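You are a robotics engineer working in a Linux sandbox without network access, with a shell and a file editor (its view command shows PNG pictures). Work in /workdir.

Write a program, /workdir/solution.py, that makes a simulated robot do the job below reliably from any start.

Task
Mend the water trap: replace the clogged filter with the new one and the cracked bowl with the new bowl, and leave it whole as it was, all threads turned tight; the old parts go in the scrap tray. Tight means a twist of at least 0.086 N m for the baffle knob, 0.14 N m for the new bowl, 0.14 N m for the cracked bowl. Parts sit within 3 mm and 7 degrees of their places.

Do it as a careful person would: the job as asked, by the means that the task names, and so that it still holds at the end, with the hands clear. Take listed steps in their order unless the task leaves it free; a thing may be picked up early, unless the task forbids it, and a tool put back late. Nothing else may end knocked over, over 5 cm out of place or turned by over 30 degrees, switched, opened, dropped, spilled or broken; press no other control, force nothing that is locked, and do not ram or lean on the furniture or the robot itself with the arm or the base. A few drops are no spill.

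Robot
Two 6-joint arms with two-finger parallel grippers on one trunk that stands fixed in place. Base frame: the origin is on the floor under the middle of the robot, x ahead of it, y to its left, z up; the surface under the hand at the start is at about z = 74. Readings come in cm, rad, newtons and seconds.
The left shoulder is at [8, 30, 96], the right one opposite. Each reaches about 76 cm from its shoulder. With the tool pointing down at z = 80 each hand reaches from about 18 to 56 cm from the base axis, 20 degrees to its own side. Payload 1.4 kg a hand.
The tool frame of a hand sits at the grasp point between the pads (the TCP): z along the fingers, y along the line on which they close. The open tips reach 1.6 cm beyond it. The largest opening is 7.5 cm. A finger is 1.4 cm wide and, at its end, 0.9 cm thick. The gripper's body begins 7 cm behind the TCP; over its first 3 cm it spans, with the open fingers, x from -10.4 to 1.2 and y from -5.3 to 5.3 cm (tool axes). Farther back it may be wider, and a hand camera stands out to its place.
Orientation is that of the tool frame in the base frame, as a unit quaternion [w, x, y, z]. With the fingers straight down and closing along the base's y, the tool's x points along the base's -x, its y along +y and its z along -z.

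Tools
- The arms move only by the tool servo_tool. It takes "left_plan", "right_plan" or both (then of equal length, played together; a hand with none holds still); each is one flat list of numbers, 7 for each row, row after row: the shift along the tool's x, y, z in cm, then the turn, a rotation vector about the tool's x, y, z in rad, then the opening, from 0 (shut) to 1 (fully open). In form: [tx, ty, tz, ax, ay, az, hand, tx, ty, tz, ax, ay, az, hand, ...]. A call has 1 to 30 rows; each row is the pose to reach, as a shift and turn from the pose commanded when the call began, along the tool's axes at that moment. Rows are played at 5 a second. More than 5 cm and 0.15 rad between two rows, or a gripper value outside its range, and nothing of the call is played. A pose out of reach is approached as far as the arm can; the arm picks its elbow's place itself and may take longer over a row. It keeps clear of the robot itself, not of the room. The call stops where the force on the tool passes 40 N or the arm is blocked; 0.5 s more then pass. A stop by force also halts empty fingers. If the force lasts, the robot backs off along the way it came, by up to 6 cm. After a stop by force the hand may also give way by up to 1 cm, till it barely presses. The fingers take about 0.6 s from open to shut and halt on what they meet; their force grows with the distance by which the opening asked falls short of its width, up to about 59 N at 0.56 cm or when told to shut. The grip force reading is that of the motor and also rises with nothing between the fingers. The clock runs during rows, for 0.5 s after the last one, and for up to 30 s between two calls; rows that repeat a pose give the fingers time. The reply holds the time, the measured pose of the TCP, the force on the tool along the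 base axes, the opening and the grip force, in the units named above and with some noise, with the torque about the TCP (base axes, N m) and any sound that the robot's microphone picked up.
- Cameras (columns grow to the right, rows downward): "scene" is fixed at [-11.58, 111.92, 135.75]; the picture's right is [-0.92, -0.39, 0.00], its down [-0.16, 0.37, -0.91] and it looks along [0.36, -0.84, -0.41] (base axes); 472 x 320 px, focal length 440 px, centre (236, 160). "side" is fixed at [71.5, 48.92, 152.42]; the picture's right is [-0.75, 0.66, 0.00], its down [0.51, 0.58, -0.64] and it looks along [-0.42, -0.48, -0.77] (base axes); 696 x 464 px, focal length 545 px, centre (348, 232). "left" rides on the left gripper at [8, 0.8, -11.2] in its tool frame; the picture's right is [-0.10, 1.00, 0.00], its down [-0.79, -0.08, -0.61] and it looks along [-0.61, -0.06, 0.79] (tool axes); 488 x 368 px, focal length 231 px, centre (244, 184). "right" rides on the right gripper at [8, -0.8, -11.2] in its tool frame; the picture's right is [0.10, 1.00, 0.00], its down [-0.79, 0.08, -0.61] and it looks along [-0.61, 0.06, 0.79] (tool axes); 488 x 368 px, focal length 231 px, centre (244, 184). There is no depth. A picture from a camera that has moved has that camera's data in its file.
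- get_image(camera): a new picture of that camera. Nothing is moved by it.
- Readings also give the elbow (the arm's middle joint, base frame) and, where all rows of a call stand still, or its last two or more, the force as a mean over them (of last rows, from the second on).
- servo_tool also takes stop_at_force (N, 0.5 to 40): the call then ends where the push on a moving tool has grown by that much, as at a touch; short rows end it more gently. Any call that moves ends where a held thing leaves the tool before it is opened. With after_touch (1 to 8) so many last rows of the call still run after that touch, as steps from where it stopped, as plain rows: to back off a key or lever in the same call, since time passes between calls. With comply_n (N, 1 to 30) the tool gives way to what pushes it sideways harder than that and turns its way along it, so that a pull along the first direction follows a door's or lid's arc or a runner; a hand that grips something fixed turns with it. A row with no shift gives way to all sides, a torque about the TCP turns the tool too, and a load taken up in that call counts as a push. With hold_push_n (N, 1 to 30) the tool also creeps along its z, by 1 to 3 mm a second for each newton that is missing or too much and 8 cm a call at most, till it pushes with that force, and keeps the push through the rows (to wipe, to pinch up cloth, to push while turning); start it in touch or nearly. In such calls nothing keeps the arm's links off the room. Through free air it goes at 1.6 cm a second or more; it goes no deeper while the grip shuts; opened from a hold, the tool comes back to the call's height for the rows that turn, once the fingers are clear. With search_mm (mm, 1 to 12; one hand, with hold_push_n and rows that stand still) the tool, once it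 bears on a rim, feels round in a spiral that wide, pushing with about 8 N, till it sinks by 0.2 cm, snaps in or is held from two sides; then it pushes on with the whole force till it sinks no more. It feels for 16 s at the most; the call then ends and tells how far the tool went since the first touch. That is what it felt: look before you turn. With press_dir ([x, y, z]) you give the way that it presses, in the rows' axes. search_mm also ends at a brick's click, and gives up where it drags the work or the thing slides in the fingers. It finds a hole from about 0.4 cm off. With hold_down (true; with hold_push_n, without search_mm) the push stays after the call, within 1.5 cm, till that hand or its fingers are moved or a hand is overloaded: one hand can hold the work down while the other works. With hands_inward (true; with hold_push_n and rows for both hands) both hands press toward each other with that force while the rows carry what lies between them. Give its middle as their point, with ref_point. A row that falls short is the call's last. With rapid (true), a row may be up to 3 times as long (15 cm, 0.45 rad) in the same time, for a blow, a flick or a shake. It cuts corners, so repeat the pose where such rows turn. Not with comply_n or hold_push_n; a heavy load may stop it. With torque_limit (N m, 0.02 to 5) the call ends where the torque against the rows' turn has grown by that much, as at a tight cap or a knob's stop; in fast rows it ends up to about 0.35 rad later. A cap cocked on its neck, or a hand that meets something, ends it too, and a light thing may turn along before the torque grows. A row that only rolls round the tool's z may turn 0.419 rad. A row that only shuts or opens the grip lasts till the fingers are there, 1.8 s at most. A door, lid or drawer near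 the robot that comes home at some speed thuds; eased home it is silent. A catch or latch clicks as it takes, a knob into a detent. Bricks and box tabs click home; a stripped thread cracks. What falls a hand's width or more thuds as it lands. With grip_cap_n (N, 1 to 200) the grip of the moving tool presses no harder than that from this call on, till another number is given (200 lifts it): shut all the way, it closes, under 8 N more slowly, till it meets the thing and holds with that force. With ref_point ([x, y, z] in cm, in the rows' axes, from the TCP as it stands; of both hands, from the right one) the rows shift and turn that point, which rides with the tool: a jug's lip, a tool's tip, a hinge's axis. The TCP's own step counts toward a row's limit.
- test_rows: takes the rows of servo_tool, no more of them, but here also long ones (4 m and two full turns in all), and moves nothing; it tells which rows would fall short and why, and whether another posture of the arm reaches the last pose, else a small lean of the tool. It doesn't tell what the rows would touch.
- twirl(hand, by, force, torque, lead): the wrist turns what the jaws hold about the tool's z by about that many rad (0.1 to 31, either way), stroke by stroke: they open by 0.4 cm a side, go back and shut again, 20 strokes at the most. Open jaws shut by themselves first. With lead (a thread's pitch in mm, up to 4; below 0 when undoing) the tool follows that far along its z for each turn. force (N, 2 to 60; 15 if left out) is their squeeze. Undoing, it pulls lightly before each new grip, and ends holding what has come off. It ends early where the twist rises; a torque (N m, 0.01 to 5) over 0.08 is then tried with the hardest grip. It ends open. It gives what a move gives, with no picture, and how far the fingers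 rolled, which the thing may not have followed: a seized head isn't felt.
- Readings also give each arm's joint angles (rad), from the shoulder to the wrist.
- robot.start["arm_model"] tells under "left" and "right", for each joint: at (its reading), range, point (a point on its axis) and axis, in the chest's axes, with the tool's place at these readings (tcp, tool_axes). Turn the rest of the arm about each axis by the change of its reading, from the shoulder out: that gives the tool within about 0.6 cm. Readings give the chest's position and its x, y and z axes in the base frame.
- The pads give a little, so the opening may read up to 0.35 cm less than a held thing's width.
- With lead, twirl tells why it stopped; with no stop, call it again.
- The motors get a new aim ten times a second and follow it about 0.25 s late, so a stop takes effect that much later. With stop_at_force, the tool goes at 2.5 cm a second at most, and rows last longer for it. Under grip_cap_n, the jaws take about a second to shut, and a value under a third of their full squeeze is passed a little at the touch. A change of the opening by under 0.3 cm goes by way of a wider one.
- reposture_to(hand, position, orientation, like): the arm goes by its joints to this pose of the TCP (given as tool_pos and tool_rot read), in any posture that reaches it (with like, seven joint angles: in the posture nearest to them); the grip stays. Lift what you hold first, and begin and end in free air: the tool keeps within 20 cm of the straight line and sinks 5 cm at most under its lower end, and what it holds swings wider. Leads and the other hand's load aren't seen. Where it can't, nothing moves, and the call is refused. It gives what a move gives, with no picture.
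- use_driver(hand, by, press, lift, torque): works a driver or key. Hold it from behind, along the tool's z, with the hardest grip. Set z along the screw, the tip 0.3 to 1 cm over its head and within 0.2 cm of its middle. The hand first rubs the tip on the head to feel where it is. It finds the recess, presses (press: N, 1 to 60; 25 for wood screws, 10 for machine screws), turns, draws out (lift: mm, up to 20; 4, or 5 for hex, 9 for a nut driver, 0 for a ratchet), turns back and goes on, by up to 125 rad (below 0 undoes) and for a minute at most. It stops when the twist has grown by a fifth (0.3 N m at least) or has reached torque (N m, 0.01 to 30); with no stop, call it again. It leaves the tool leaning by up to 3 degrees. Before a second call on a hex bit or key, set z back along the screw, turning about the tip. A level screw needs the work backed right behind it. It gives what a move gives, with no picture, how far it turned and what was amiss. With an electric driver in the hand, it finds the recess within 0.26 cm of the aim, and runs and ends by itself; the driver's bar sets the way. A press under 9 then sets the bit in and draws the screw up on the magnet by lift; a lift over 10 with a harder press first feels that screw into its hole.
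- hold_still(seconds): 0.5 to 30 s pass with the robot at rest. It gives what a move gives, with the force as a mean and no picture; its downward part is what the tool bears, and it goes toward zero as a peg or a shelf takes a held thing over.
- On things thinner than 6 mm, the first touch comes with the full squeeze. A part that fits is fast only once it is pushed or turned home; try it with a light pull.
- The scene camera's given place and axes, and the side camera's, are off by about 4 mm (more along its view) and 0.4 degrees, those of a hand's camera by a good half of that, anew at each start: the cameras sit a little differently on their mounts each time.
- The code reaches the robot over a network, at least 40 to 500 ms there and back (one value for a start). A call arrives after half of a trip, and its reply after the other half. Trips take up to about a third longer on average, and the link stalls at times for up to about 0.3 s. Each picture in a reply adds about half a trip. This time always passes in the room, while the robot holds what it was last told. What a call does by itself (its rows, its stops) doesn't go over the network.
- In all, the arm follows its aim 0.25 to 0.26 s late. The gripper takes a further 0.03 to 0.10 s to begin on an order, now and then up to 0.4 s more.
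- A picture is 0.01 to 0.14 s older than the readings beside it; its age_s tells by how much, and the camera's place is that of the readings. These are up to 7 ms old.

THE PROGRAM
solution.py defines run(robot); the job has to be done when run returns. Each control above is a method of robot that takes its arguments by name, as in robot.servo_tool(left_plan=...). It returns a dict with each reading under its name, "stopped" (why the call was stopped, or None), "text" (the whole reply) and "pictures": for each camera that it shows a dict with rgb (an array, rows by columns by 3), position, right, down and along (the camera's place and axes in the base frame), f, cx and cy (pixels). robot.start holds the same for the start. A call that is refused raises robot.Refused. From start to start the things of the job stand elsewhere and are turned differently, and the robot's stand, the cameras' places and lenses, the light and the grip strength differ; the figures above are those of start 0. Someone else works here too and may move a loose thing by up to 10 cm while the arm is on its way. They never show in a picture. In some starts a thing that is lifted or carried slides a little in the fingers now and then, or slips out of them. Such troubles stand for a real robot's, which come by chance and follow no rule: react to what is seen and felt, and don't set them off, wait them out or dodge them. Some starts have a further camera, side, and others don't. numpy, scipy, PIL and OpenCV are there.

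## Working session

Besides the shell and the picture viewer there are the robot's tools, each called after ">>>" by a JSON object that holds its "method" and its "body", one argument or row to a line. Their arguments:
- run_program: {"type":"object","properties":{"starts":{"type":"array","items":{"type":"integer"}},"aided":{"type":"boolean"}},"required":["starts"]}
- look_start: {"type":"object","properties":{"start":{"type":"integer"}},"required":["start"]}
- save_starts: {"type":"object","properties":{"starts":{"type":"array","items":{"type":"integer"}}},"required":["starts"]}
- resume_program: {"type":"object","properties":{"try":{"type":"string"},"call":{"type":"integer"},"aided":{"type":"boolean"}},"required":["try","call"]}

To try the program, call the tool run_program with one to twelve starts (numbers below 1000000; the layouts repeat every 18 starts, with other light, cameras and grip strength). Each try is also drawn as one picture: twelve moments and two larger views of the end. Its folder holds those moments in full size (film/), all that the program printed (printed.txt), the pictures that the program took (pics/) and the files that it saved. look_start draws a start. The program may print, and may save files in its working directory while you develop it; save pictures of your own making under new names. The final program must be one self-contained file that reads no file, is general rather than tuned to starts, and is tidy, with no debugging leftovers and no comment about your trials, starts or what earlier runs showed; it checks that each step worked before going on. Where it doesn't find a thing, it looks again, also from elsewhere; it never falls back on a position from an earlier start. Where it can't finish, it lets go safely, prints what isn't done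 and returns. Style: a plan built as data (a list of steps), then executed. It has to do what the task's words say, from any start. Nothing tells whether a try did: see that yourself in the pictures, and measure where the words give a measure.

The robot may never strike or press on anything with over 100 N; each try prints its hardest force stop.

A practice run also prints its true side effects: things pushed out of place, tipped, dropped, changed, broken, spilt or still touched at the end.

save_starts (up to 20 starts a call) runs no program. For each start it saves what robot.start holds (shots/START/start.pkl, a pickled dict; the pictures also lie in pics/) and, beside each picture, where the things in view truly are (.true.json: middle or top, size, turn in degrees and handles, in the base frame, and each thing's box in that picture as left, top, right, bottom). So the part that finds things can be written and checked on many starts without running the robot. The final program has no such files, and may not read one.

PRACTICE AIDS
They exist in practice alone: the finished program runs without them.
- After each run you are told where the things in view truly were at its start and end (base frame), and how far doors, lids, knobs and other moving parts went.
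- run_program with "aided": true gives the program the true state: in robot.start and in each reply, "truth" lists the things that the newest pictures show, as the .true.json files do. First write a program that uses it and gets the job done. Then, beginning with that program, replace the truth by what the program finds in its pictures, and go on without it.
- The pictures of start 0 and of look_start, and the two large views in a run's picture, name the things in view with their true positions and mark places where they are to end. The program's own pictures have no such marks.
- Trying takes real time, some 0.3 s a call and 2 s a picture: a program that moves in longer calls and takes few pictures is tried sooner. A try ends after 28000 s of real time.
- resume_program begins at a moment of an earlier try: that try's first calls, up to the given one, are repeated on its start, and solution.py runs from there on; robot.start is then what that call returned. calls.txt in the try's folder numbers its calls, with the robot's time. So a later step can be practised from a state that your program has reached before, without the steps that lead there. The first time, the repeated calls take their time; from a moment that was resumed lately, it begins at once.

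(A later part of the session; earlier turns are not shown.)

```bash
cd /workdir && cat src/10_base.py src/30_arm.py
```

```text
"""Mends the water trap: new filter and new bowl on, old ones into the scrap tray.

Lengths are in cm. The world frame lies at the middle of the repair board's top face, square with its
grid. The grid gives the true pose of each hand camera, which corrects the arms' readings as they go.
"""
import functools
import itertools
from dataclasses import dataclass

import cv2
import numpy as np
from scipy import ndimage as ndi
from scipy.linalg import block_diag
from scipy.optimize import least_squares
from scipy.spatial.transform import Rotation

EX, EY, EZ = np.eye(3)
DOWN = np.diag([-1.0, 1.0, -1.0])


class Trouble(Exception):
    """A step did not work; back tells how many steps before it have to be done again."""

    def __init__(self, words, back=0):
        super().__init__(words)
        self.back = back


# ---------------------------------------------------------------- geometry

def skew(a):
    return np.array([[0.0, -a[2], a[1]], [a[2], 0.0, -a[0]], [-a[1], a[0], 0.0]])


def turn(w):
    """Rotation matrix of a rotation vector."""
    return cv2.Rodrigues(np.asarray(w, float))[0]


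def turn_of(R):
    """Rotation vector of a rotation matrix."""
    return Rotation.from_matrix(R).as_rotvec()


def squared_up(M):
    u, _, vt = np.linalg.svd(np.asarray(M, float))
    return u @ vt


def unit(v):
    v = np.asarray(v, float)
    return v / np.maximum(np.linalg.norm(v, axis=-1, keepdims=True), 1e-12)


def norm(v):
    return float(np.linalg.norm(v))


def heading(angle):
    return np.array([np.cos(angle), np.sin(angle), 0.0])


def wrap(angle):
    return (angle + np.pi) % (2 * np.pi) - np.pi


def ramp(x, zero, one):
    return np.clip((x - zero) / (one - zero), 0.0, 1.0)


def at_height(p, z):
    return np.array([p[0], p[1], z], float)


def angle_between(a, b):
    return float(np.arccos(np.clip(unit(a) @ unit(b), -1.0, 1.0)))


def swing(a, b):
    """The shortest rotation that takes direction a to direction b."""
    return turn(unit(np.cross(a, b)) * angle_between(a, b))


def transposed(M):
    return np.swapaxes(M, -1, -2)


@dataclass
class Pose:
    """A place and an orientation, or a batch of them."""
    p: np.ndarray
    R: np.ndarray

    def __matmul__(self, other):
        return Pose(self.p + (self.R @ other.p[..., None])[..., 0], self.R @ other.R)

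    def __getitem__(self, k):
        return Pose(self.p[k], self.R[k])

    def inverse(self):
        return Pose(-(transposed(self.R) @ self.p[..., None])[..., 0], transposed(self.R))

    def place(self, points):
        return (self.p if self.p.ndim == 1 else self.p[:, None]) + np.asarray(points, float) @ transposed(self.R)

    def local(self, points):
        return (np.asarray(points, float) - self.p) @ self.R

    def moved(self, shift):
        return Pose(self.p + shift, self.R)

    def nudged(self, d):
        """Shifted by d[:3] and turned about its own origin by d[3:], in the outer frame's axes."""
        return Pose(self.p + d[:3], turn(d[3:]) @ self.R)

    def gap_to(self, other):
        return np.concatenate([other.p - self.p, turn_of(other.R @ transposed(self.R))], -1)

    @property
    def axis(self):
        return self.R[..., 2]


def batch(poses):
    return Pose(np.array([pose.p for pose in poses]), np.array([pose.R for pose in poses]))


def turned(w):
    return Pose(np.zeros(3), turn(w))


def along(foot, axis=EZ):
    """A frame at foot with z along the axis and y level."""
    bearing = np.arctan2(axis[1], axis[0])
    return Pose(np.asarray(foot, float), turn(EZ * bearing) @ turn(EY * angle_between(axis, EZ)))


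def hand_pose(p, yaw, lean=0.0):
    """Fingers down at p with the camera looking towards yaw; a positive lean brings the camera over p."""
    return Pose(np.asarray(p, float), turn(EZ * yaw) @ turn(EY * lean) @ DOWN)


def yaw_of(tool):
    return np.arctan2(-tool.R[..., 0, 1], tool.R[..., 1, 1])


# ---------------------------------------------------------------- the arms

JOINTS = [0, 1, 3, 4, 5, 6]
STRAIGHT_ELBOW, STRETCHED_ELBOW = 0.24, 0.45
TRUNK_FRONT, TRUNK_TOP = 16.6, 95.0


class Chain:
    """Kinematics of one arm as its motors read it, in the base frame."""

    def __init__(self, start, name):
        model = start["arm_model"][name]
        chest = Pose(np.array(start["chest position"], float), np.array(start["chest axes"], float).T)
        self.zero = np.array(model["at"])[JOINTS]
        self.low, self.high = np.array(model["range"])[JOINTS].T
        self.low[2] = STRAIGHT_ELBOW
        self.points = chest.place(np.array(model["point"])[JOINTS])
        self.axes = unit(np.array(model["axis"])[JOINTS] @ chest.R.T)
        self.tool = chest @ Pose(np.array(model["tcp"], float), squared_up(np.array(model["tool_axes"]).T))

    def forward(self, q):
        """The tool's pose and the Jacobian."""
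        R, t = np.broadcast_to(np.eye(3), q.shape[:-1] + (3, 3)), np.zeros(3)
        axes, points = np.empty((2,) + q.shape + (3,))
        for j, K in enumerate(map(skew, self.axes)):
            angle = q[..., j, None, None] - self.zero[j]
            axes[..., j, :], points[..., j, :] = R @ self.axes[j], R @ self.points[j] + t
            R = R @ (np.eye(3) + np.sin(angle) * K + (1 - np.cos(angle)) * (K @ K))
            t = points[..., j, :] - R @ self.points[j]
        tool = Pose(R @ self.tool.p + t, R @ self.tool.R)
        return tool, transposed(np.concatenate([np.cross(axes, tool.p[..., None, :] - points), axes], -1))

    def inverse(self, goal, seed):
        """Joint angles for a pose, not a number where it is out of reach."""
        q = seed.copy()
        for _ in range(25):
            tool, J = self.forward(q)
            gap = tool.gap_to(goal)
            there = np.abs(gap * [1, 1, 1, 20, 20, 20]).max(-1, keepdims=True) < 2e-3
            if there.all():
                break
            step = np.linalg.solve(transposed(J) @ J + 1e-6 * np.eye(6), transposed(J) @ gap[..., None])[..., 0]
            q = q + step / np.maximum(1.0, np.abs(step).max(-1, keepdims=True) / 0.5)
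            q[..., 2] = np.maximum(q[..., 2], STRAIGHT_ELBOW + 0.03)
        return np.where(there, q, np.nan)

    def room(self, q):
        """How far the nearest joint is from its end, the arm from a stretch, or the hand from the trunk (rad; 1 cm counts 0.04)."""
        tool = self.forward(q)[0]
        body, camera = tool.place(BODY_HULL), tool.place([CAMERA_MOUNT.p * [1, 0, 1]])[..., 0, :]
        trunk = np.maximum(body[..., 0] - TRUNK_FRONT, body[..., 2] - TRUNK_TOP).min(-1)
        shoulder = np.linalg.norm((camera - self.points[0])[..., :2], axis=-1) - 11.5
        shoulder = np.maximum(shoulder, camera[..., 2] - TRUNK_TOP - 10.0)
        platform = np.maximum(camera[..., 0] - TRUNK_FRONT - 2.5, camera[..., 2] - TRUNK_TOP + 2.0)
        ends = (np.minimum(q - self.low, self.high - q) * [1, 1, 0.4, 1, 1, 1]).min(-1)
        ends = np.minimum(ends, 0.4 * (q[..., 2] - STRETCHED_ELBOW))
        return np.nan_to_num(np.minimum(ends, 0.04 * np.min([trunk, shoulder, platform], 0)), nan=-9.0)


class Calibration:
    """Kalman filter that learns where the tool truly is for given motor readings.

    State: joint offsets, sag under gravity, play in the gears, the shoulder's pose, a turn of the
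    tool frame, and an error that holds only near the present posture.
    """
    OFFSET, SAG, PLAY, SHOULDER, TOOL, LOCAL = (slice(0, 6), slice(6, 12), slice(12, 18), slice(18, 24),
                                                slice(24, 27), slice(27, 33))
    LOCAL_SPREAD = np.array([0.09] * 3 + [0.0025] * 3)
    SPREAD = np.r_[0.02, 0.02, 0.02, 0.05, 0.05, 0.05, 0.0, 0.015, 0.02, 0.03, 0.0, 0.0, [0.0012] * 6,
                   2.0, 2.0, 0.5, 0.012, 0.015, 0.03, [0.004] * 3, LOCAL_SPREAD]

    def __init__(self, chain, board):
        self.chain, self.board = chain, np.array(board, float)
        self.x = np.zeros(33)
        self.x[self.PLAY] = [-0.0028, -0.0008, 0.0, -0.001, -0.0015, -0.0015]
        self.P = np.diag(self.SPREAD ** 2)

    def bend(self, q, way):
        """What the joints truly have beyond their readings, and the load that each bears."""
        tool, J = self.chain.forward(q)
        weight_at = (tool.R @ [-4.4, 0.0, -14.0])[..., None, :]
        load = (J[..., 2, :] + np.cross(transposed(J[..., 3:, :]), weight_at)[..., 2]) / 40
        return self.x[self.OFFSET] + self.x[self.SAG] * load + self.x[self.PLAY] * way, load

    def shoulder(self):
        centre = self.chain.points[0]
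        d = self.x[self.SHOULDER]
        R = turn(d[3:])
        return Pose(centre + d[:3] - R @ centre - self.board, R)

    def predict(self, q, way):
        """The tool's true pose in the world, and its derivative by the state."""
        bend, load = self.bend(q, way)
        tool, J = self.chain.forward(q + bend)
        frame = self.shoulder()
        J = np.vstack([frame.R @ J[:3], frame.R @ J[3:]])
        base = np.eye(6)
        base[:3, 3:] = -skew(frame.R @ (tool.p - self.chain.points[0]))
        tool = frame @ tool @ turned(self.x[self.TOOL])
        H = np.hstack([J, J * load, J * way, base, np.vstack([np.zeros((3, 3)), tool.R]), np.eye(6)])
        return tool.nudged(self.x[self.LOCAL]), H

    def solve(self, goal, seed, way):
        """Motor readings at which the tool truly has this pose."""
        plain = goal.nudged(-self.x[self.LOCAL]) @ turned(-self.x[self.TOOL])
        true = self.chain.inverse(self.shoulder().inverse() @ plain, seed + self.x[self.OFFSET])
        return true - self.bend(true - self.x[self.OFFSET], way)[0]

    def travel(self, change):
        """Lets the local error fade as the posture changes."""
        keep = np.ones(33)
        keep[self.LOCAL] = np.exp(-norm(change) / 0.6 - 0.01)
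        self.x *= keep
        self.P = self.P * np.outer(keep, keep)
        self.P[self.LOCAL, self.LOCAL] += np.diag(self.LOCAL_SPREAD ** 2 * (1 - keep[self.LOCAL] ** 2))

    def doubt(self, share):
        """Gives up a share of what was learnt."""
        self.P = self.P + share * np.diag(self.SPREAD ** 2)

    def spread(self, q, way):
        H = self.predict(q, way)[1]
        return H @ self.P @ H.T

    def learn(self, q, way, seen, covariance):
        prior = self.x.copy()
        for _ in range(3):
            tool, H = self.predict(q, way)
            gain = self.P @ H.T @ np.linalg.inv(H @ self.P @ H.T + covariance)
            self.x = prior + gain @ (tool.gap_to(seen) + H @ (self.x - prior))
        self.P = self.P - gain @ H @ self.P
        self.P = (self.P + self.P.T) / 2


def eased(length, speed):
    """The share of a way that lies behind after each row, starting and ending gently."""
    for count in itertools.count(2):
        k = np.arange(count)
        steps = np.minimum(np.minimum(0.6 * (k + 0.7), 0.45 * (k[::-1] + 0.4)), 0.2 * speed)
        if steps.sum() >= length:
            return np.cumsum(steps) / steps.sum()


class Arm:
    """One arm, moved to true poses in the world with the friction of its joints allowed for."""

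    def __init__(self, robot, name, board):
        self.robot, self.name = robot, name
        self.side = 1 if name == "left" else -1
        self.chain = Chain(robot.start, name)
        self.calibration = Calibration(self.chain, board)
        self.mount = nominal_mount(self.side)
        self.q = self.chain.zero.copy()
        self.way = np.zeros(6)
        self.read(robot.start)
        self.aim = self.q.copy()
        self.grip = 1.0
        self.stiff = np.zeros(6)
        self.unsure = np.zeros(6)
        self.anchored = False
        self.parked = False
        self.stopped = None
        self.mat_colours = []

    def read(self, reply):
        self.reply = reply
        q = np.array(reply[self.name + "_joint angles"], float)[JOINTS]
        tool, J = self.chain.forward(q)
        gap = np.array(reply[self.name + "_tool_pos"]) - tool.p
        q += J[:3].T @ np.linalg.solve(J[:3] @ J[:3].T + 100 * np.eye(3), gap)
        self.calibration.travel(q - self.q)
        self.q = q
        self.width = reply[self.name + "_width"]

    @property
    def pose(self):
        return self.calibration.predict(self.q, self.way)[0]

    @property
    def shoulder(self):
        return self.calibration.shoulder().place(self.chain.points[0])

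    @property
    def yaw(self):
        return yaw_of(self.pose)

    def bearing(self, point):
        """The direction from the shoulder to a point."""
        d = np.asarray(point) - self.shoulder
        return np.arctan2(d[..., 1], d[..., 0])

    def joints_for(self, goal):
        bearing = self.bearing(goal.place([[-4.4, 0.0, -18.0]])[..., 0, :])
        roll = wrap(yaw_of(goal) - bearing)
        seed = np.stack(np.broadcast_arrays(-self.side * bearing, 0.5, 1.5, 1.0, np.pi / 2, self.side * roll), -1)
        return self.calibration.solve(goal, seed, np.zeros(6))

    def room(self, goal):
        return self.chain.room(self.joints_for(goal))

    def line(self, goals, speed, start=None):
        """Joint angles row by row along straight lines through the goals."""
        q = self.q if start is None else start
        way, least = self.way, min(self.chain.room(q) - 0.01, 0.0)
        poses = [self.calibration.predict(q, way)[0]] + list(goals)
        gaps = [a.gap_to(b) for a, b in zip(poses, poses[1:])]
        ends = np.r_[0.0, np.cumsum([max(norm(g[:3]), 20 * norm(g[3:]), 1e-4) for g in gaps])]
        path = []
        for s in eased(ends[-1], speed) * ends[-1]:
            k = min(np.searchsorted(ends, s) - 1, len(gaps) - 1)
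            goal = poses[k].nudged(gaps[k] * (s - ends[k]) / (ends[k + 1] - ends[k]))
            near = self.calibration.solve(goal, q, way)
            if self.chain.room(near) < least:
                raise Trouble(f"the {self.name} arm does not reach {np.round(goal.p, 1)}")
            way = self.ways(near - q, way)
            q = self.calibration.solve(goal, near, way)
            path.append(q if np.isfinite(q).all() else near)
            q = path[-1]
        return path

    def arch(self, end, lift, speed=16.0):
        """Joint angles row by row, straight to the end's but with the arm raised on the way."""
        change = end - self.q
        s = eased(norm(change * [40, 40, 30, 20, 20, 20]) + 60 * lift, speed)
        bump = np.sin(np.pi / 2 * np.minimum(np.minimum(s, 1 - s) / 0.3, 1.0))
        slow = s - lift / (lift + 0.1) * np.sin(2 * np.pi * s) / (2 * np.pi)
        return self.q + slow[:, None] * change - lift * bump[:, None] * np.eye(6)[1]

    def friction(self, q):
        """The middle and half the width of the band of aims within which each joint sticks."""
        load = abs(self.calibration.bend(q, 0.0)[1][1]) - 0.95
        return (q + 1e-3 * np.array([0.0, -3.3, -3.5 - 8 * load, 0.7 + 7 * load, 0.0, 0.0]),
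                1e-3 * np.array([6.0 - 6 * load, 24.6 + 22.5 * load, 16.0, 12.5, 15.5, 14.5]))

    @staticmethod
    def ways(change, before):
        return np.clip(before + change / 0.002, -1, 1)

    def leads(self, path):
        """The aims that take the joints along a path: each is led by what its friction takes up."""
        q, (middle, slack) = self.q, self.friction(self.q)
        lead, aims = np.clip((self.aim - middle) / slack, -1, 1), []
        for row in path:
            lead, q = self.ways(row - q, lead), row
            middle, slack = self.friction(q)
            aims.append(middle + slack * lead)
        return aims

    def play(self, aims, opening=None, rest=1, **options):
        """Sends the motors' aims as rows. False where the call was stopped."""
        grip = self.grip if opening is None else float(np.clip(opening / FULL_OPENING, 0, 1))
        rows, last = [], self.aim
        for aim in aims:
            aim = np.clip(aim, self.chain.low + 0.03, self.chain.high - 0.015)
            gap = self.chain.forward(last)[0].gap_to(self.chain.forward(aim)[0])
            parts = int(max(norm(gap[:3]) / 4.5, norm(gap[3:]) / 0.142)) + 1
            rows += [last + (aim - last) * (k + 1) / parts for k in range(parts)]
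            last = aim
        rows += [last] * rest
        for first in range(0, len(rows), 30):
            origin, plan, start = self.chain.forward(self.aim)[0].inverse(), [], self.q
            for aim in rows[first:first + 30]:
                step = origin @ self.chain.forward(aim)[0]
                plan += [*step.p, *turn_of(step.R), grip]
            self.read(self.robot.servo_tool(**{self.name + "_plan": [float(v) for v in plan]}, **options))
            middle, slack = self.friction(self.q)
            pull = np.clip(1.5 * (aim - middle) / slack, -1, 1)
            self.way = np.where(np.abs(pull) == 1, pull, self.ways(self.q - start, self.way))
            self.aim, self.grip = aim, grip
            self.stopped = self.reply["stopped"]
            if self.stopped:
                self.settle()
                return False
            if "out of reach" in self.reply["text"]:
                self.aim, self.unsure = np.clip(aim, middle - slack, middle + slack), np.ones(6)
                return False
        return True

    def settle(self):
        """Makes the pose at which the arm rests after a stop the commanded one."""
        self.read(self.robot.hold_still(seconds=0.6))
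        self.aim = self.q.copy()
        tool = self.chain.forward(self.q)[0]
        x, y, z, w = Rotation.from_matrix(tool.R).as_quat().tolist()
        try:
            self.read(self.robot.reposture_to(hand=self.name, position=tool.p.tolist(), orientation=[w, x, y, z],
                                              like=self.reply[self.name + "_joint angles"]))
        except self.robot.Refused:
            self.unsure = np.ones(6)

    def go(self, *goals, speed=12.0, **options):
        """Moves to the goals one after the other, in straight lines."""
        path = []
        for goal in goals:
            path += self.line([goal], speed, path[-1] if path else None)
        return self.follow(path, **options)

    def follow(self, path, **options):
        start, aims = self.q, self.leads(path)
        if not self.play(aims, **options):
            return False
        middle, slack = self.friction(path[-1])
        gain = self.unsure * (np.abs(aims[-1] - middle) > 0.99 * slack) * (np.abs(self.q - start) > 0.02)
        self.aim = self.aim + gain * np.clip(self.q - path[-1], -0.02, 0.02)
        self.unsure = self.unsure / (1 + gain)
        return True

    def glide(self, goals, speed=13.0, **options):
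        """Moves through the goals without halting."""
        return self.play(self.leads(self.line(goals, speed)), **options)

    def relax(self, **options):
        """Takes the pull off all joints, so that friction holds them firmly."""
        return self.play([self.friction(self.q)[0]], **options)

    def trim(self, shift, point):
        """Shifts a point of the tool sideways by the wrist alone, which moves more finely than the arm."""
        tool, H = self.calibration.predict(self.q, self.way)
        J = H[:3, 3:5] + np.cross(H[3:, 3:5].T, tool.R @ point).T
        change = np.zeros(6)
        change[3:5] = np.linalg.solve(J[:2], shift[:2])
        middle, slack = self.friction(self.q + change)
        pull = middle + np.sign(change) * (np.abs(change) > 0.0012) * (slack + self.stiff)
        before = self.q
        self.play([pull, pull, pull, middle], rest=0)
        short = (before + change - self.q) * np.sign(change)
        self.stiff = np.clip(self.stiff + 0.6 * np.clip(short, -0.004, 0.004) * (np.abs(change) > 0.0012), -0.006, 0.008)

    def dip_way(self, point):
        """Where a point of the tool goes for each cm that the shoulder alone lowers it."""
        tool, H = self.calibration.predict(self.q, self.way)
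        way = H[:3, 1] + np.cross(H[3:, 1], tool.R @ point)
        return way / -way[2], -1 / way[2]

    def dip(self, depth, point):
        """Lowers the tool by the shoulder alone: along a known line, however the joint sticks and slips."""
        change = self.dip_way(point)[1] * depth
        middle, slack = self.friction(self.q)
        joint = np.eye(6)[1]
        count = int(abs(depth) / 0.15) + 2
        return self.play([middle + joint * (np.sign(change) * slack[1] + change * (k + 1) / count) for k in range(count)])

    def jaws(self, opening, rest=3, **options):
        return self.play([], opening, rest, **options)

    def look(self):
        """A picture from the hand's camera, placed in the world by the board's grid where that shows."""
        view = View(self.robot.get_image(camera=self.name)["pictures"][self.name])
        view.hide_gripper(self.mount, self.width)
        q = self.chain.inverse(view.told @ nominal_mount(self.side).inverse(), self.q)
        if np.abs(q - self.q).max() < 0.02:
            self.q = q
        view.fixed = self.fix(view)
        view.tool = self.pose
        view.pose = view.tool @ self.mount
        if view.fixed:
            blurred = cv2.medianBlur(view.rgb.astype(np.uint8), 7)
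            self.mat_colours.append(np.median(view.pick(blurred, view.on_grid), 0))
        KEEP(self, view)  # DEV
        return view

    def fix(self, view):
        grid, tool = Grid(view), self.pose
        spread = self.calibration.spread(self.q, self.way)
        doubt = np.degrees(np.sqrt(np.diag(spread)[3:]).max())
        searches = [(9.0, 1.5, (-1.2, -0.6, 0.0, 0.6, 1.2))] if doubt > 1.5 else [
            (0.75, 0.75, (-0.3, 0.0, 0.3)), (3.0, 1.0, (-0.5, 0.0, 0.5))]
        for search in searches:
            camera, power = grid.lock(tool @ self.mount, tool.p, *search)
            if power < 0.45:
                continue
            camera, covariance, count = grid.refine(camera, endless=not self.anchored)
            squares = np.round(((camera @ self.mount.inverse()).p - tool.p)[:2] / GRID_PITCH)
            if squares.any():
                camera, covariance, count = grid.refine(camera.moved(-np.r_[squares * GRID_PITCH, 0.0]), not self.anchored)
            if count < (300 if doubt > 1.5 else 60):
                continue
            seen = camera @ self.mount.inverse()
            carry = np.eye(6)
            carry[:3, 3:] = -skew(seen.p - camera.p)
            covariance = carry @ covariance @ carry.T * ((1 if self.anchored else 6) + (150 / count) ** 2)
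            covariance += np.diag([0.01] * 3 + [0.0005] * 3) ** 2
            gap = tool.gap_to(seen)
            surprise = gap @ np.linalg.solve(spread + covariance, gap)
            LOG('fix', self.name, 'pw %.2f n %d surprise %.0f' % (power, count, surprise), np.round(gap[:3], 2), np.round(np.degrees(gap[3:]), 2))  # DEV
            if surprise < count / 6 or count > 300 and search is searches[-1] and np.abs(gap[:2]).max() < 1.0:
                if surprise > 60:
                    self.calibration.doubt(min(surprise / 2000, 1.0))
                self.calibration.learn(self.q, self.way, seen, covariance)
                return True
        LOG('no fix', self.name, 'pw %.2f' % power)  # DEV
        return False
```

```bash
cd /workdir && cat src/55_watch.py
```

```text
# ---------------------------------------------------------------- moving and looking

PARKING = np.array([22.0, 42.0, 98.0])
MID_AIR = np.array([36.0, 18.0, 97.0])
SURVEY = (((40.0, 2.0, 90.0), 0.0), ((40.0, 8.0, 90.0), -0.9), ((31.0, 7.0, 93.0), 0.2),
          ((43.0, 14.0, 91.0), 0.5), ((42.0, 28.0, 92.0), -0.6), ((29.0, 27.0, 95.0), 0.1),
          ((28.0, 20.0, 92.0), 1.2), ((27.0, 12.0, 92.0), -1.4))
SURVEY_SHIFTS = (((0.0, 0.0, 0.0), 0.0), ((-3.0, 9.0, 0.0), 0.6), ((7.0, 7.0, -1.0), -0.5))
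HEAD_TOP = np.array([[r * np.cos(a), r * np.sin(a), 2.9] for r in np.arange(2.0, 2.8, 0.15) for a in np.arange(0, 6.28, 0.07)])


@dataclass
class Hold:
    """A part in a hand: its pose there, how the hand's camera first saw it, and whether it has slid since."""
    arm: Arm
    part: Part
    inside: Pose
    seen: Match
    slid: bool = False

    @property
    def pose(self):
        return self.arm.pose @ self.inside


class Mover:
    """Both arms at the bench, one at work and the other waiting at the side."""

    def __init__(self, robot):
        self.arms = [Arm(robot, name, (43.0, 0.0, 75.0)) for name in ("right", "left")]
        self.bench = Bench()
        self.held = None
        self.grips_tried = []
        for arm in self.arms:
            arm.mount = fit_mount(View(robot.start["pictures"][arm.name]), arm.side)[0]

    def travel(self, arm, goal, opening=None):
        """Takes one hand to a pose in free air, clear of all things."""
        for other in self.arms:
            if other is not arm and not other.parked:
                self.park(other)
        arm.parked = False
        self.swing_over(arm, goal, opening)

    def park(self, arm):
        self.swing_over(arm, hand_pose(PARKING * [1, arm.side, 1] - arm.calibration.board, 0.0))
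        arm.parked = True

    def swing_over(self, arm, goal, opening=None):
        """Moves a hand in one arch or, where that is not clear, by way of the free air over the bench."""
        if arm.room(goal) < 0:
            raise Trouble(f"the {arm.name} arm does not reach {np.round(goal.p, 1)}")
        if not any(self.arch_to(arm, goal, opening, 0.3) for _ in range(2)):
            self.arch_to(arm, hand_pose(MID_AIR * [1, arm.side, 1] - arm.calibration.board, -0.4 * arm.side), opening, 1.5)
            if not self.arch_to(arm, goal, opening, 1.2):
                raise Trouble(f"the {arm.name} hand finds no clear way to {np.round(goal.p, 1)}")

    def arch_to(self, arm, goal, opening, daring):
        """Takes the lowest arch that is clear, giving up so much of the usual distance at most. False where none is."""
        points, end = hand_points(max(arm.width, opening or 0.0)), arm.joints_for(goal)
        if self.held and self.held.arm is arm:
            points, opening = np.vstack([points, self.held.inside.place(ring_points(self.held.part.shape.rings))]), None
        ways = []
        for lift in (0.0, 0.07, 0.15, 0.25, 0.4):
            path = arm.arch(end, lift)
            swept = batch([arm.calibration.predict(q, arm.way)[0] for q in path]).place(points)
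            gap, room = np.minimum(self.bench.gap(swept), self.bench.floor_gap(swept)).min(-1), arm.chain.room(path)
            short = min(gap.min() - min(gap[0] - 0.15, gap[-1] - 0.15, 2.3), 25 * (room.min() - min(room[0], 0.02, room[-1])) + 0.1)
            ways.append((min(short, 0.0), path))
            if short >= 0:
                break
        short, path = max(ways, key=lambda way: way[0])
        LOG('travel', arm.name, goal.p, 'yaw %.1f' % yaw_of(goal), 'lift', len(ways), 'short %.2f' % short)  # DEV
        if short < -daring:
            return False
        there = arm.follow(path, opening=opening)
        if arm.stopped:
            raise Trouble(f"the {arm.name} arm was stopped on its way: {arm.stopped}")
        return there

    def glide_to(self, arm, goal, speed=7.0):
        if not arm.go(goal, speed=speed):
            raise Trouble(f"the {arm.name} hand was stopped near {np.round(goal.p, 1)}: {arm.stopped}")

    @staticmethod
    def raised(arm, tool, least, most):
        """The pose that lies as far over a tool pose, within these bounds, as the arm reaches with ease."""
        poses = batch([tool.moved(EZ * rise) for rise in np.linspace(least, max(least, most), 7)])
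        return poses[max(int(np.cumprod(arm.room(poses) > 0.03).sum()) - 1, 0)]


class Watcher(Mover):
    """Keeps what is known of the bench up to date with the hands' cameras."""

    def sight(self, arm, view):
        load = (self.held.part, view.tool @ self.held.inside) if self.held and self.held.arm is arm else None
        return Sight(view, np.median(arm.mat_colours, 0), self.bench, load)

    def look(self, arm):
        return self.sight(arm, arm.look())

    def survey(self, arm, shift, swivel):
        """Looks over one side of the table, and ties the arm's world frame to the board."""
        views = []
        for k, (place, yaw) in enumerate(SURVEY):
            goal = hand_pose(np.add(place, shift) * [1, arm.side, 1] - arm.calibration.board, (yaw + swivel) * arm.side)
            if arm.room(goal) > 0.01:
                self.travel(arm, goal, FULL_OPENING)
                views.append(arm.look())
            fixed = [view for view in views if view.fixed]
            if fixed and k in (2, len(SURVEY) - 1):
                offset = board_offset(fixed, 1 if arm.anchored else 7)
                arm.calibration.board += offset
                arm.anchored = True
                for view in views:
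                    view.pose, view.tool = view.pose.moved(-offset), view.tool.moved(-offset)
        for other in self.arms:
            if not other.mat_colours:
                other.calibration.board = arm.calibration.board.copy()
        return [self.sight(arm, view) for view in views] if arm.anchored else []

    def find(self, parts):
        """Looks over the whole table, from ever other places, till these parts are found."""
        for shift, swivel in SURVEY_SHIFTS:
            sights = [sight for arm in sorted(self.arms, key=lambda arm: arm.parked) for sight in self.survey(arm, shift, swivel)]
            if all(arm.anchored for arm in self.arms):
                parts = [part for part in parts if not self.spot(part, sights)]
            if not parts:
                return
        raise Trouble("not found: " + ", ".join(part.name for part in parts))

    def spot(self, part, sights, least=0.05, postures=(False, True)):
        """Takes the pose of a part from the place that these sights speak for. False where there is none."""
        if self.bench.head.pose is None and part.name == "cracked bowl":
            postures = (False,)
        votes, pose = best_place(sights, part, postures)
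        LOG('spot', part.name, '%.2f' % votes, pose and (pose.p, pose.axis), pose and ERR(self, part, pose))  # DEV
        if votes < least:
            return False
        part.pose, part.may_have_tumbled = self.bench.resting(part, pose), True
        if self.bench.head.pose is None and part.name == "cracked bowl":
            self.bench.head.pose = along(at_height(pose.p, 0.0))
        return True

    def view_from_two_sides(self, point, height):
        """Two sights of a place from a hand that hovers over it, turned far apart."""
        best = (-np.inf,)
        for arm in [self.held.arm] if self.held else self.arms:
            offsets = np.vstack([np.zeros(3), *(unit(at_height(arm.shoulder - point, 0.0)) * d for d in (-8, -4, 4, 8, 14))])
            offsets, yaws = map(np.array, zip(*itertools.product(offsets, arm.bearing(point) + np.linspace(-2, 2, 17))))
            tools = batch([hand_pose(at_height(point, height) + offset, yaw) for offset, yaw in zip(offsets, yaws)])
            merit = ease_of(arm, self.bench, tools, FULL_OPENING, 0.0, margin=1.0) - 0.25 * np.linalg.norm(offsets, axis=1)
            pairs = merit + merit[:, None] + 1.5 * np.minimum(np.abs(yaws - yaws[:, None]), 2.0) - 1.5 * arm.parked
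            pairs -= 0.05 * np.abs(wrap(yaws - arm.yaw))[:, None]
            if pairs.max() > best[0]:
                best = (pairs.max(), arm, tools[np.array(np.unravel_index(pairs.argmax(), pairs.shape))])
        if len(best) == 1:
            return []
        sights, arm = [], best[1]
        for k in range(2):
            self.travel(arm, best[2][k], FULL_OPENING)
            sights.append(self.look(arm))
        return sights

    def search(self, part):
        """Finds a part that is not where it was: near its last place, else anywhere."""
        bench = self.bench
        if part.pose is not None:
            part.lose(part.middle)
        LOG('search', part.name, part.last_place)  # DEV
        place, part.last_place = part.last_place, None
        if place is not None:
            sights = self.view_from_two_sides(place, 14.5)
            near_trap = part.kind and norm((place - bench.trap)[:2]) < 3.0
            if sights and (near_trap and self.gauge(part, sights) or self.spot(part, sights, 0.12)):
                return
        self.find([part])

    def locate(self, part):
        if part.pose is None and not (self.held and self.held.part is part):
            self.search(part)

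    def confirm(self, part, sight, reach):
        """Refines the pose of a part that is about where it was. False where it is not seen there."""
        found = sight.recheck(part, part.pose, reach)
        LOG('   confirm', part.name, 'q %.2f shown %.2f' % (found.quality, found.shown), found.pose and (found.pose.p - part.pose.p, ERR(self, part, found.pose)))  # DEV
        if found.quality < (0.55 if part.lying else 0.85) * part.enough or found.shown < 0.25:
            return False
        if part.kind is KNOB and part.may_have_tumbled:
            found.pose, part.may_have_tumbled = sight.right_way_round(part, found.pose), False
        ray = unit(sight.view.pose.p - part.middle)
        nearer = ray @ (found.pose.place(EZ * part.shape.height / 2) - part.middle)
        found.pose = found.pose.moved(-ray * nearer * ramp(ray[2], 0.6, 0.35))  # a flat view tells little of the distance
        rest = self.bench.resting(part, found.pose)
        part.pose = Pose(at_height(rest.p, part.pose.p[2]), rest.R) if self.bench.on_trap(part) else rest
        return True

    def notice(self, sight, but=None):
        """Whether a loose thing shows somewhere else than it was."""
        moved = False
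        for part in self.bench.loose_things():
            if part is not but and part.pose is not None and support([sight], part, part.pose)[0] <= 0:
                before = part.pose
                if self.spot(part, [sight], 0.12, (False,)) and norm(part.pose.p - before.p) > 0.8:
                    LOG('NOTICED', part.name, before.p, part.pose.p)  # DEV
                    moved = True
        return moved

    def gauge(self, part, sights):
        """Measures where on the trap's stud a part sits. False where it is not seen there."""
        kind, bench = part.kind, self.bench
        low, high = (kind.seat - 0.15, kind.entries[-1] + 0.3) if kind else (0.0, 0.0)
        shifts = lattice((EX, 0.39, 0.13), (EY, 0.39, 0.13), (EZ, (high - low) / 2, 0.15))
        found = match(sights, part, [along(at_height(bench.trap, (low + high) / 2))], shifts, MOUNTED if kind else STANDING)
        LOG('   gauge', part.name, 'q %.2f shown %.2f' % (found.quality, found.shown), found.pose and (found.pose.p - bench.trap, found.pose.axis[:2], ERR(self, part, found.pose)))  # DEV
        if found.quality < 0.75 * part.enough or found.shown < 0.5:
            return False
        axis = found.pose.place(EZ * (part.shape.height / 2 if kind else STUD_TOP - 1.0))
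        part.pose = along(at_height(axis, found.pose.p[2]))
        bench.head.pose = along(at_height(axis, 0.0))
        return True

    def inspect(self, part):
        """Looks at what is uppermost on the trap from two sides. False where that is not this part."""
        top = part.kind.loose + part.shape.height if part.kind else STUD_TOP
        sights = self.view_from_two_sides(self.bench.trap, max(top, STUD_TOP) + 3.4)
        for sight in sights:
            self.notice(sight, part)
        return bool(sights) and self.gauge(part, sights)

    def note_hold(self, arm, part, pose, sight):
        """Notes that a hand has a part with this pose, and how that looks from its camera."""
        inward, seen = sight.view.tool.inverse(), sight.across(part, pose)
        self.held = Hold(arm, part, pinched(part, inward @ pose), Match(inward @ (seen.pose or pose), seen.quality))
        part.lose(pose.p)

    def check_grip(self):
        """Notes where the held part has slipped out of the fingers."""
        held = self.held
        if held and held.arm.width < 0.45 * held.part.kind.width:
            self.held = None
            held.part.lose(held.arm.pose.p)
            raise Trouble(f"the {held.part.name} slipped out of the fingers")

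    def sits_still(self, sight):
        """Whether the held part sits in the fingers as it did; where not, its new pose is taken."""
        self.check_grip()
        held, tool = self.held, sight.view.tool
        part, before = held.part, tool @ held.seen.pose
        same = sight.across(part, before)
        LOG('   in hand', part.name, 'q %.2f of %.2f' % (same.quality, held.seen.quality), same.pose and 'shift %.2f' % norm(same.pose.p - before.p), 'err', ERR(self, part, tool @ held.inside), 'w %.2f' % held.arm.width)  # DEV
        if same.quality > 0.45 * held.seen.quality and norm(same.pose.p - before.p) < 0.09:
            return True
        sunk = match([sight], part, [before], lattice((EZ, 1.4, 0.1)) - EZ * 0.8, SUNK)
        tips = [tool @ Pose(PINCH - R @ PINCH, R) @ held.inside for R in (turn(EY * a) for a in np.arange(-4, 5) * 0.13)]
        shifts = lattice((tool.R[:, 0], 1.0, 0.17), (tool.R[:, 2], 1.5, 0.17)) - EZ * 0.5
        tipped = match([sight], part, tips, shifts, PINCHED, tool.R)
        found = tipped if tipped.quality > sunk.quality + 0.12 else sunk
        LOG('SLID?', part.name, 'sunk %.2f tipped %.2f' % (sunk.quality, tipped.quality), found.pose and (before.gap_to(found.pose), ERR(self, part, found.pose)))  # DEV
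        if found.quality < max(0.5 * part.enough, same.quality - 0.1):
            return True
        self.note_hold(held.arm, part, found.pose, sight)
        self.held.slid = True
        return False

    def head_follows(self, before, after):
        """Whether the trap's head has risen from one sight to the next."""
        points, (part, pose) = self.bench.trap + HEAD_TOP, after.load
        clear = ring_distance(sight_lines(points, after.view.pose.p), pose, part.shape.rings).min(1) > 0.3
        for sight, rise in ((before, 0.0), (after, 0.0), (after, 0.6)):
            clear &= sight.view.shows(sight.view.pixels(points + EZ * rise))
        if clear.sum() < 30:
            return False
        patch = before.view.sample(before.sharp, before.view.pixels(points[clear]))
        shifts = lattice((EZ, 0.7, 0.05), (after.view.pose.R[:, 0], 0.15, 0.05)) + EZ * 0.5
        misfit = np.abs(after.view.sample(after.sharp, after.view.pixels(points[clear] + shifts[:, None])) - patch).mean((1, 2))
        LOG('   head', clear.sum(), shifts[misfit.argmin()], 'risen %.3f still %.3f' % (misfit[shifts[:, 2] > 0.22].min(), misfit[shifts[:, 2] < 0.22].min()), 'rise', after.view.tool.p - before.view.tool.p, ERR(self, self.bench.head, self.bench.head.pose))  # DEV
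        return shifts[misfit.argmin(), 2] > 0.22
```

```bash
cd /workdir && cat src/60_job.py
```

```text
# ---------------------------------------------------------------- picking up and setting down

CARRY_GRIP, TWIST_GRIP, HARDEST_GRIP = 15.0, 20.0, 55.0
BEST_MERIT, DETOUR = 5.8, 2.5


class Handler(Watcher):
    """Moves loose parts from place to place."""

    def nearest_arm(self):
        return min(self.arms, key=lambda arm: norm((arm.shoulder - self.bench.trap)[:2]))

    def free_sites(self, part):
        """Places on the board with room around them, with a cost for being far from the trap or the arm."""
        bench, arm = self.bench, self.nearest_arm()
        points = np.array(list(itertools.product(np.arange(-10.0, 10.1), np.arange(-15.0, 15.1), [0.0])))
        gap = np.min([bench.gap(points + EZ * h, part) for h in (1.0, 2.2)], 0) - part.shape.radius
        reach = np.linalg.norm((points - arm.shoulder)[:, :2], axis=1)
        cost = (0.04 * np.linalg.norm(points - bench.trap, axis=1) + 0.1 * np.maximum(np.abs(reach - 34) - 4, 0)
                + 0.1 * np.maximum(20 + arm.shoulder[0] - points[:, 0], 0) + 0.4 * np.maximum(5.0 - gap, 0))
        sites = []
        for k in np.argsort(cost):
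            if gap[k] > 2.0 and not bench.in_tray(points[k]) and all(norm(points[k] - s.p) > 5 for s, _ in sites):
                sites.append((along(points[k]), cost[k]))
        return sites[:6]

    def lying_sites(self, part):
        """Free places at which a part can be laid down, if it may be so that a hand can then stand it up."""
        sites = []
        for (site, cost), angle in itertools.product(self.free_sites(part)[:3], SPINS[::3]):
            pose = along(site.p + EZ * part.shape.radius - heading(angle) * part.shape.height / 2, heading(angle))
            sites.append((pose, cost - max(self.ease_of_righting(part, pose), -6.0)))
        return sorted(sites, key=lambda site: site[1])

    def ease_of_righting(self, part, pose):
        return grasps(self.nearest_arm(), self.bench, part, pose, MANNERS[0])[1][LEANS == part.kind.righting].max()

    def tray_sites(self, part):
        """Places in the tray: for a bowl near one end, so that the other stays free."""
        bench, radius = self.bench, part.shape.radius
        half = TRAY_HALF[:2] - radius - 1.4
        spots = np.array([[x, y, TRAY_FLOOR] for x in np.linspace(-1, 1, 5) * half[0] for y in np.linspace(-0.5, 0.5, 3) * half[1]])
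        points = bench.tray.pose.place(spots)
        gap = bench.gap(points + EZ * 1.5, part) - radius
        cost = -0.5 * np.minimum(gap, 2.5) + 0.5 * (part.kind is BOWL) * (half[0] - np.abs(spots[:, 0]))
        return [(along(points[k]), cost[k]) for k in np.argsort(cost)[:8] if gap[k] > 0.6]

    def trap_sites(self, part):
        return [(along(at_height(self.bench.trap, part.kind.loose)), 0.0)]

    def choose(self, part, manner, sites, lean, leeway, best):
        """The arm and the grip that serve best to move a part to one of the sites, if their merit beats best, and that merit."""
        choice = None
        for arm in sorted(self.arms, key=lambda arm: arm.parked):
            tools, merits = grasps(arm, self.bench, part, part.pose, manner)
            off = np.abs(wrap(LEANS - lean))[:, None]
            merits = np.where(off > leeway, -np.inf, merits - off - 0.7 * arm.parked)
            costs = 0.1 * np.abs(wrap(yaw_of(tools) - arm.bearing(part.pose.p)))
            for tried in self.grips_tried:
                costs += 0.5 * (np.linalg.norm(tools.gap_to(tried) * [1, 1, 1, 4, 4, 4], axis=1) < 1.3)
            merits = merits - costs.reshape(merits.shape)
            for row, (site, cost) in itertools.product(np.argsort(-merits.max(1)), sites):
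                if merits[row].max() + 2.9 - cost > best:
                    tool = tools[row * len(SPINS) + merits[row].argmax()]
                    inside = pinched(part, tool.inverse() @ part.pose)
                    total = merits[row].max() + placings(arm, self.bench, part, site, inside)[1] - cost
                    if total > best:
                        best, choice = total, (arm, tool, part.kind.width + manner.spare)
        LOG('choose', part.name, '%.2f' % best, choice and (choice[0].name, choice[1].p, choice[1].axis, manner.spare, manner.cant))  # DEV
        return choice, best

    def plan_move(self, part, sites, lean=0.0, leeway=np.pi, detour=DETOUR):
        """Where to take a part next, to the sites or else by way of the board, and how to grip it. None where no grip fits."""
        if part.kind is FILTER and part.lying:
            either_way = (part.pose, reversed_at(part.pose, part.shape.height / 2))
            part.pose = max(either_way, key=lambda pose: self.ease_of_righting(part, pose))
        ways = [(sites, 0.0, lean, leeway), (self.free_sites, detour, 0.0, np.pi)]
        ways += [(self.lying_sites, detour + 2 * DETOUR, np.pi / 2, np.pi)] * (not part.upright)
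        best, move = -np.inf, None
        for (goal, extra, *liked), manner in itertools.product(ways, MANNERS):
            if BEST_MERIT - extra - manner.cost > best and not (manner.cant and goal == self.trap_sites):
                choice, best = self.choose(part, manner, [(site, cost + extra) for site, cost in goal(part)], *liked, best)
                move = (goal, choice) if choice else move
        if move:
            self.grips_tried.append(move[1][1])
        return move

    def fetch(self, part, sites, lean=0.0, leeway=np.pi):
        """Picks a part up for one of the sites, with about this lean."""
        for attempt in range(8):
            if self.held:
                if self.held.part is part and not attempt:
                    return
                self.set_down(self.free_sites)
            self.locate(part)
            move = self.plan_move(part, sites, lean, leeway if attempt < 4 else np.pi, DETOUR + attempt)
            if move and self.pick(part, *move[1]):
                if move[0] == sites:
                    return
                self.set_down(move[0])
            elif not move and not self.draw_out(part) and not self.make_room(part):
                part.lose(part.middle)
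                raise Trouble(f"neither hand can take the {part.name} where it is")
        raise Trouble(f"the {part.name} could not be picked up")

    def make_room(self, part):
        """Moves the nearest loose part further from this one. False where none is near that can be taken."""
        others = [other for other in self.bench.loose_things() if other.kind and other is not part]
        for other in sorted(others, key=lambda other: norm(other.middle - part.middle)):
            move = norm(other.middle - part.middle) < 8.0 and self.plan_move(other, self.free_sites)
            if move:
                if self.pick(other, *move[1]):
                    self.set_down(move[0])
                return True
        return False

    def draw_out(self, part):
        """Pinches a lying part by its ends and draws it away from what is beside it. False where there is no room to."""
        bench, opening = self.bench, part.shape.height + 1.1
        if not part.lying or opening > FULL_OPENING:
            return False
        yaws = np.arctan2(part.pose.axis[1], part.pose.axis[0]) + np.add.outer([np.pi / 2, -np.pi / 2], [0.0, 0.25, -0.25]).ravel()
        hands = batch([hand_pose(part.middle, yaw, lean) for yaw in yaws for lean in (0.0, 0.3, -0.3, 0.55, -0.55)])
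        tools = hands.moved(-hands.R @ PINCH)
        tools = tools.moved(EZ * np.clip(0.22 - bench.floor_gap(tools.place(hand_points(opening))).min(-1), 0.0, 0.6)[:, None])
        merits = np.array([ease_of(arm, bench, tools, opening, part.kind.rise, part, 0.1) for arm in self.arms])
        which, k = np.unravel_index(merits.argmax(), merits.shape)
        arm, tool, shifts = self.arms[which], tools[k], np.array([3.5 * heading(angle) for angle in SPINS])
        points = np.vstack([tool.place(hand_points(part.shape.height)), part.pose.place(ring_points(part.shape.rings))])
        gaps = np.array([bench.gap(points + share * shifts[:, None] + EZ * 0.3, part).min(-1) for share in (0.0, 0.3, 0.6, 1.0)])
        ends = batch([tool.moved(shift) for shift in shifts])
        gain = np.where(gaps.min(0) > np.minimum(gaps[0], 0.3) - 0.05, gaps[-1] - gaps[0], 0.0)
        gain *= np.isfinite(ease_of(arm, bench, ends, part.kind.width + 1.6, part.kind.rise, part))
        LOG('draw out', part.name, merits.max(), gain.max(), shifts[gain.argmax()])  # DEV
        if not np.isfinite(merits.max()) or gain.max() < 0.5:
            return False
        if self.come_down(part, arm, tool, opening):
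            arm.jaws(0.0, grip_cap_n=CARRY_GRIP)
            start, shift = arm.pose, shifts[gain.argmax()]
            arm.go(start.moved(EZ * 0.4), start.moved(EZ * 0.4 + shift), start.moved(shift), speed=4.0)
            self.leave_at(arm, part, part.pose.moved(shift))
        return True

    def come_down(self, part, arm, tool, opening):
        """Brings the open fingers round a part, looking on the way. False where things are not as planned."""
        rise, planned = part.kind.rise, part.pose
        self.travel(arm, self.raised(arm, tool, rise, 10.5 - tool.p[2]), opening)
        for height in (0.72 * rise, 0.0):
            sight = self.look(arm)
            if not self.confirm(part, sight, 0.9) and sight.shown(part, part.pose) > 0.3:
                self.glide_to(arm, self.raised(arm, arm.pose, 0.0, 10.5 - arm.pose.p[2]))
                if self.bench.on_trap(part) or not self.spot(part, [sight], 0.12):
                    part.lose(part.middle)
                return False
            if norm(part.pose.p - planned.p) > 0.8 or angle_between(part.pose.axis, planned.axis) > 0.25:
                return False
            if height and self.notice(sight, part):
                return False
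            S = swing(planned.axis, part.pose.axis)
            self.glide_to(arm, Pose(part.pose.p + S @ (tool.p - planned.p) + EZ * height, S @ tool.R))
        arm.relax(rest=0)
        sight = self.look(arm)
        if self.confirm(part, sight, 0.9) or sight.shown(part, part.pose) < 0.3:
            inside = tool.local(planned.place(EZ * part.kind.pinch))
            for _ in range(3):
                miss = part.pose.place(EZ * part.kind.pinch) - arm.pose.place(inside)
                LOG('   at the part, miss', miss)  # DEV
                if norm(miss[:2]) < 0.3 or norm(miss) > 1.0 or arm.pose.axis[2] > -0.8:
                    break
                arm.trim(miss, inside)
            if norm(miss) < 0.55:
                return True
        self.glide_to(arm, arm.pose.moved(EZ * rise))
        return False

    def pick(self, part, arm, tool, opening):
        """Takes a part up. False where it turned out to lie elsewhere."""
        kind = part.kind
        if not self.come_down(part, arm, tool, opening):
            return False
        arm.jaws(0.0, grip_cap_n=CARRY_GRIP)
        before = self.look(arm)
        LOG('   gripped', part.name, arm.width)  # DEV
        if abs(arm.width - kind.width) > 0.45:
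            self.let_go(arm, kind)
            raise Trouble(f"the fingers missed the {part.name}")
        squeezed = part.pose = part.pose.moved(-arm.pose.R[:, 1] * arm.pose.local(part.middle)[1])
        if self.confirm(part, before, 0.15) and norm(part.pose.p - squeezed.p) > 0.25:
            part.pose = squeezed
        threaded = kind.pitch and self.bench.on_trap(part)
        self.note_hold(arm, part, part.pose, before)
        if threaded and not self.comes_free(before):
            self.leave_on_trap()
            raise Trouble(f"the {part.name} is still on its thread", back=1)
        self.lift(tool.p[2] + kind.rise)
        return True

    def lift(self, height):
        arm = self.held.arm
        self.glide_to(arm, Pose(at_height(arm.pose.p, height), arm.pose.R), speed=5.0)
        self.sits_still(self.look(arm))

    def comes_free(self, before):
        """Lifts the held part a little off the trap. False, and down again, where the whole trap comes along."""
        arm = self.held.arm
        down = arm.pose
        for rise in (0.75, 1.1, 1.45, 1.8):
            if arm.pose.p[2] < down.p[2] + 0.45:
                self.glide_to(arm, down.moved(EZ * rise), speed=3.0)
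        if not self.head_follows(before, self.look(arm)):
            return True
        self.glide_to(arm, down, speed=3.0)
        return False

    def leave_on_trap(self):
        held = self.held
        held.part.pose = along(at_height(self.bench.trap, held.part.kind.loose))
        self.let_go(held.arm, held.part.kind)

    def let_go(self, arm, kind):
        arm.relax(rest=0)
        arm.jaws(kind.width + 1.6)
        self.held = None
        self.glide_to(arm, self.raised(arm, arm.pose, 0.8 * kind.rise, kind.rise))

    def bring_over(self, sites):
        """Carries the held part to just over one of the sites. Gives that and the tool pose that sets it there."""
        arm, part = self.held.arm, self.held.part
        for _ in range(5):
            options = [(site, cost, *placings(arm, self.bench, part, site, self.held.inside, True)) for site, cost in sites(part)]
            site, _, tool, merit = max(options, key=lambda option: option[3] - option[1], default=(None, 0, None, -np.inf))
            if not np.isfinite(merit):
                raise Trouble(f"there is no room to put the {part.name} down")
            self.travel(arm, tool.moved(EZ * part.kind.rise))
            sight, tray = self.look(arm), self.bench.tray
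            still = self.sits_still(sight)
            if self.bench.in_tray(site.p) and not self.confirm(tray, sight, 0.7):
                self.search(tray)
            elif not self.notice(sight) and still:
                return site, tool
        raise Trouble(f"the {part.name} could not be brought to its place")

    def set_down(self, sites):
        arm, part = self.held.arm, self.held.part
        site, tool = self.bring_over(sites)
        self.glide_to(arm, tool.moved(EZ * 0.03), speed=6.0)
        self.check_grip()
        self.leave_at(arm, part, site)

    def leave_at(self, arm, part, site):
        """Lets go of a part that has been brought to a site, and sees how it has come to rest."""
        part.pose = site
        self.let_go(arm, part.kind)
        sight = self.look(arm)
        if not self.confirm(part, sight, 0.9) and not self.spot(part, [sight], 0.12):
            self.search(part)

    def recover(self):
        """Frees the hands after a step that went wrong: what is held goes down on the board."""
        self.check_grip()
        held = self.held
        if held and held.part.kind.pitch and self.bench.on_trap(held.part, held.pose):
            if held.pose.p[2] < held.part.kind.entries[-1] + 0.5 and not self.comes_free(self.look(held.arm)):
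                self.leave_on_trap()
        for arm in self.arms:
            if not arm.parked:
                if not (self.held and self.held.arm is arm):
                    arm.jaws(min(max(arm.width, 2.0) + 1.6, FULL_OPENING))
                near_trap = norm((arm.pose.p - self.bench.trap)[:2]) < 3.0 if self.bench.head.pose else False
                arm.go(self.raised(arm, arm.pose, 0.0, (13.0 if near_trap else 8.0) - arm.pose.p[2]), speed=5.0)
        if self.held:
            self.sits_still(self.look(self.held.arm))
            standing = self.held.pose.axis[2] > 0.5
            self.set_down(lambda part: self.free_sites(part) + ([] if standing else self.lying_sites(part)))
```

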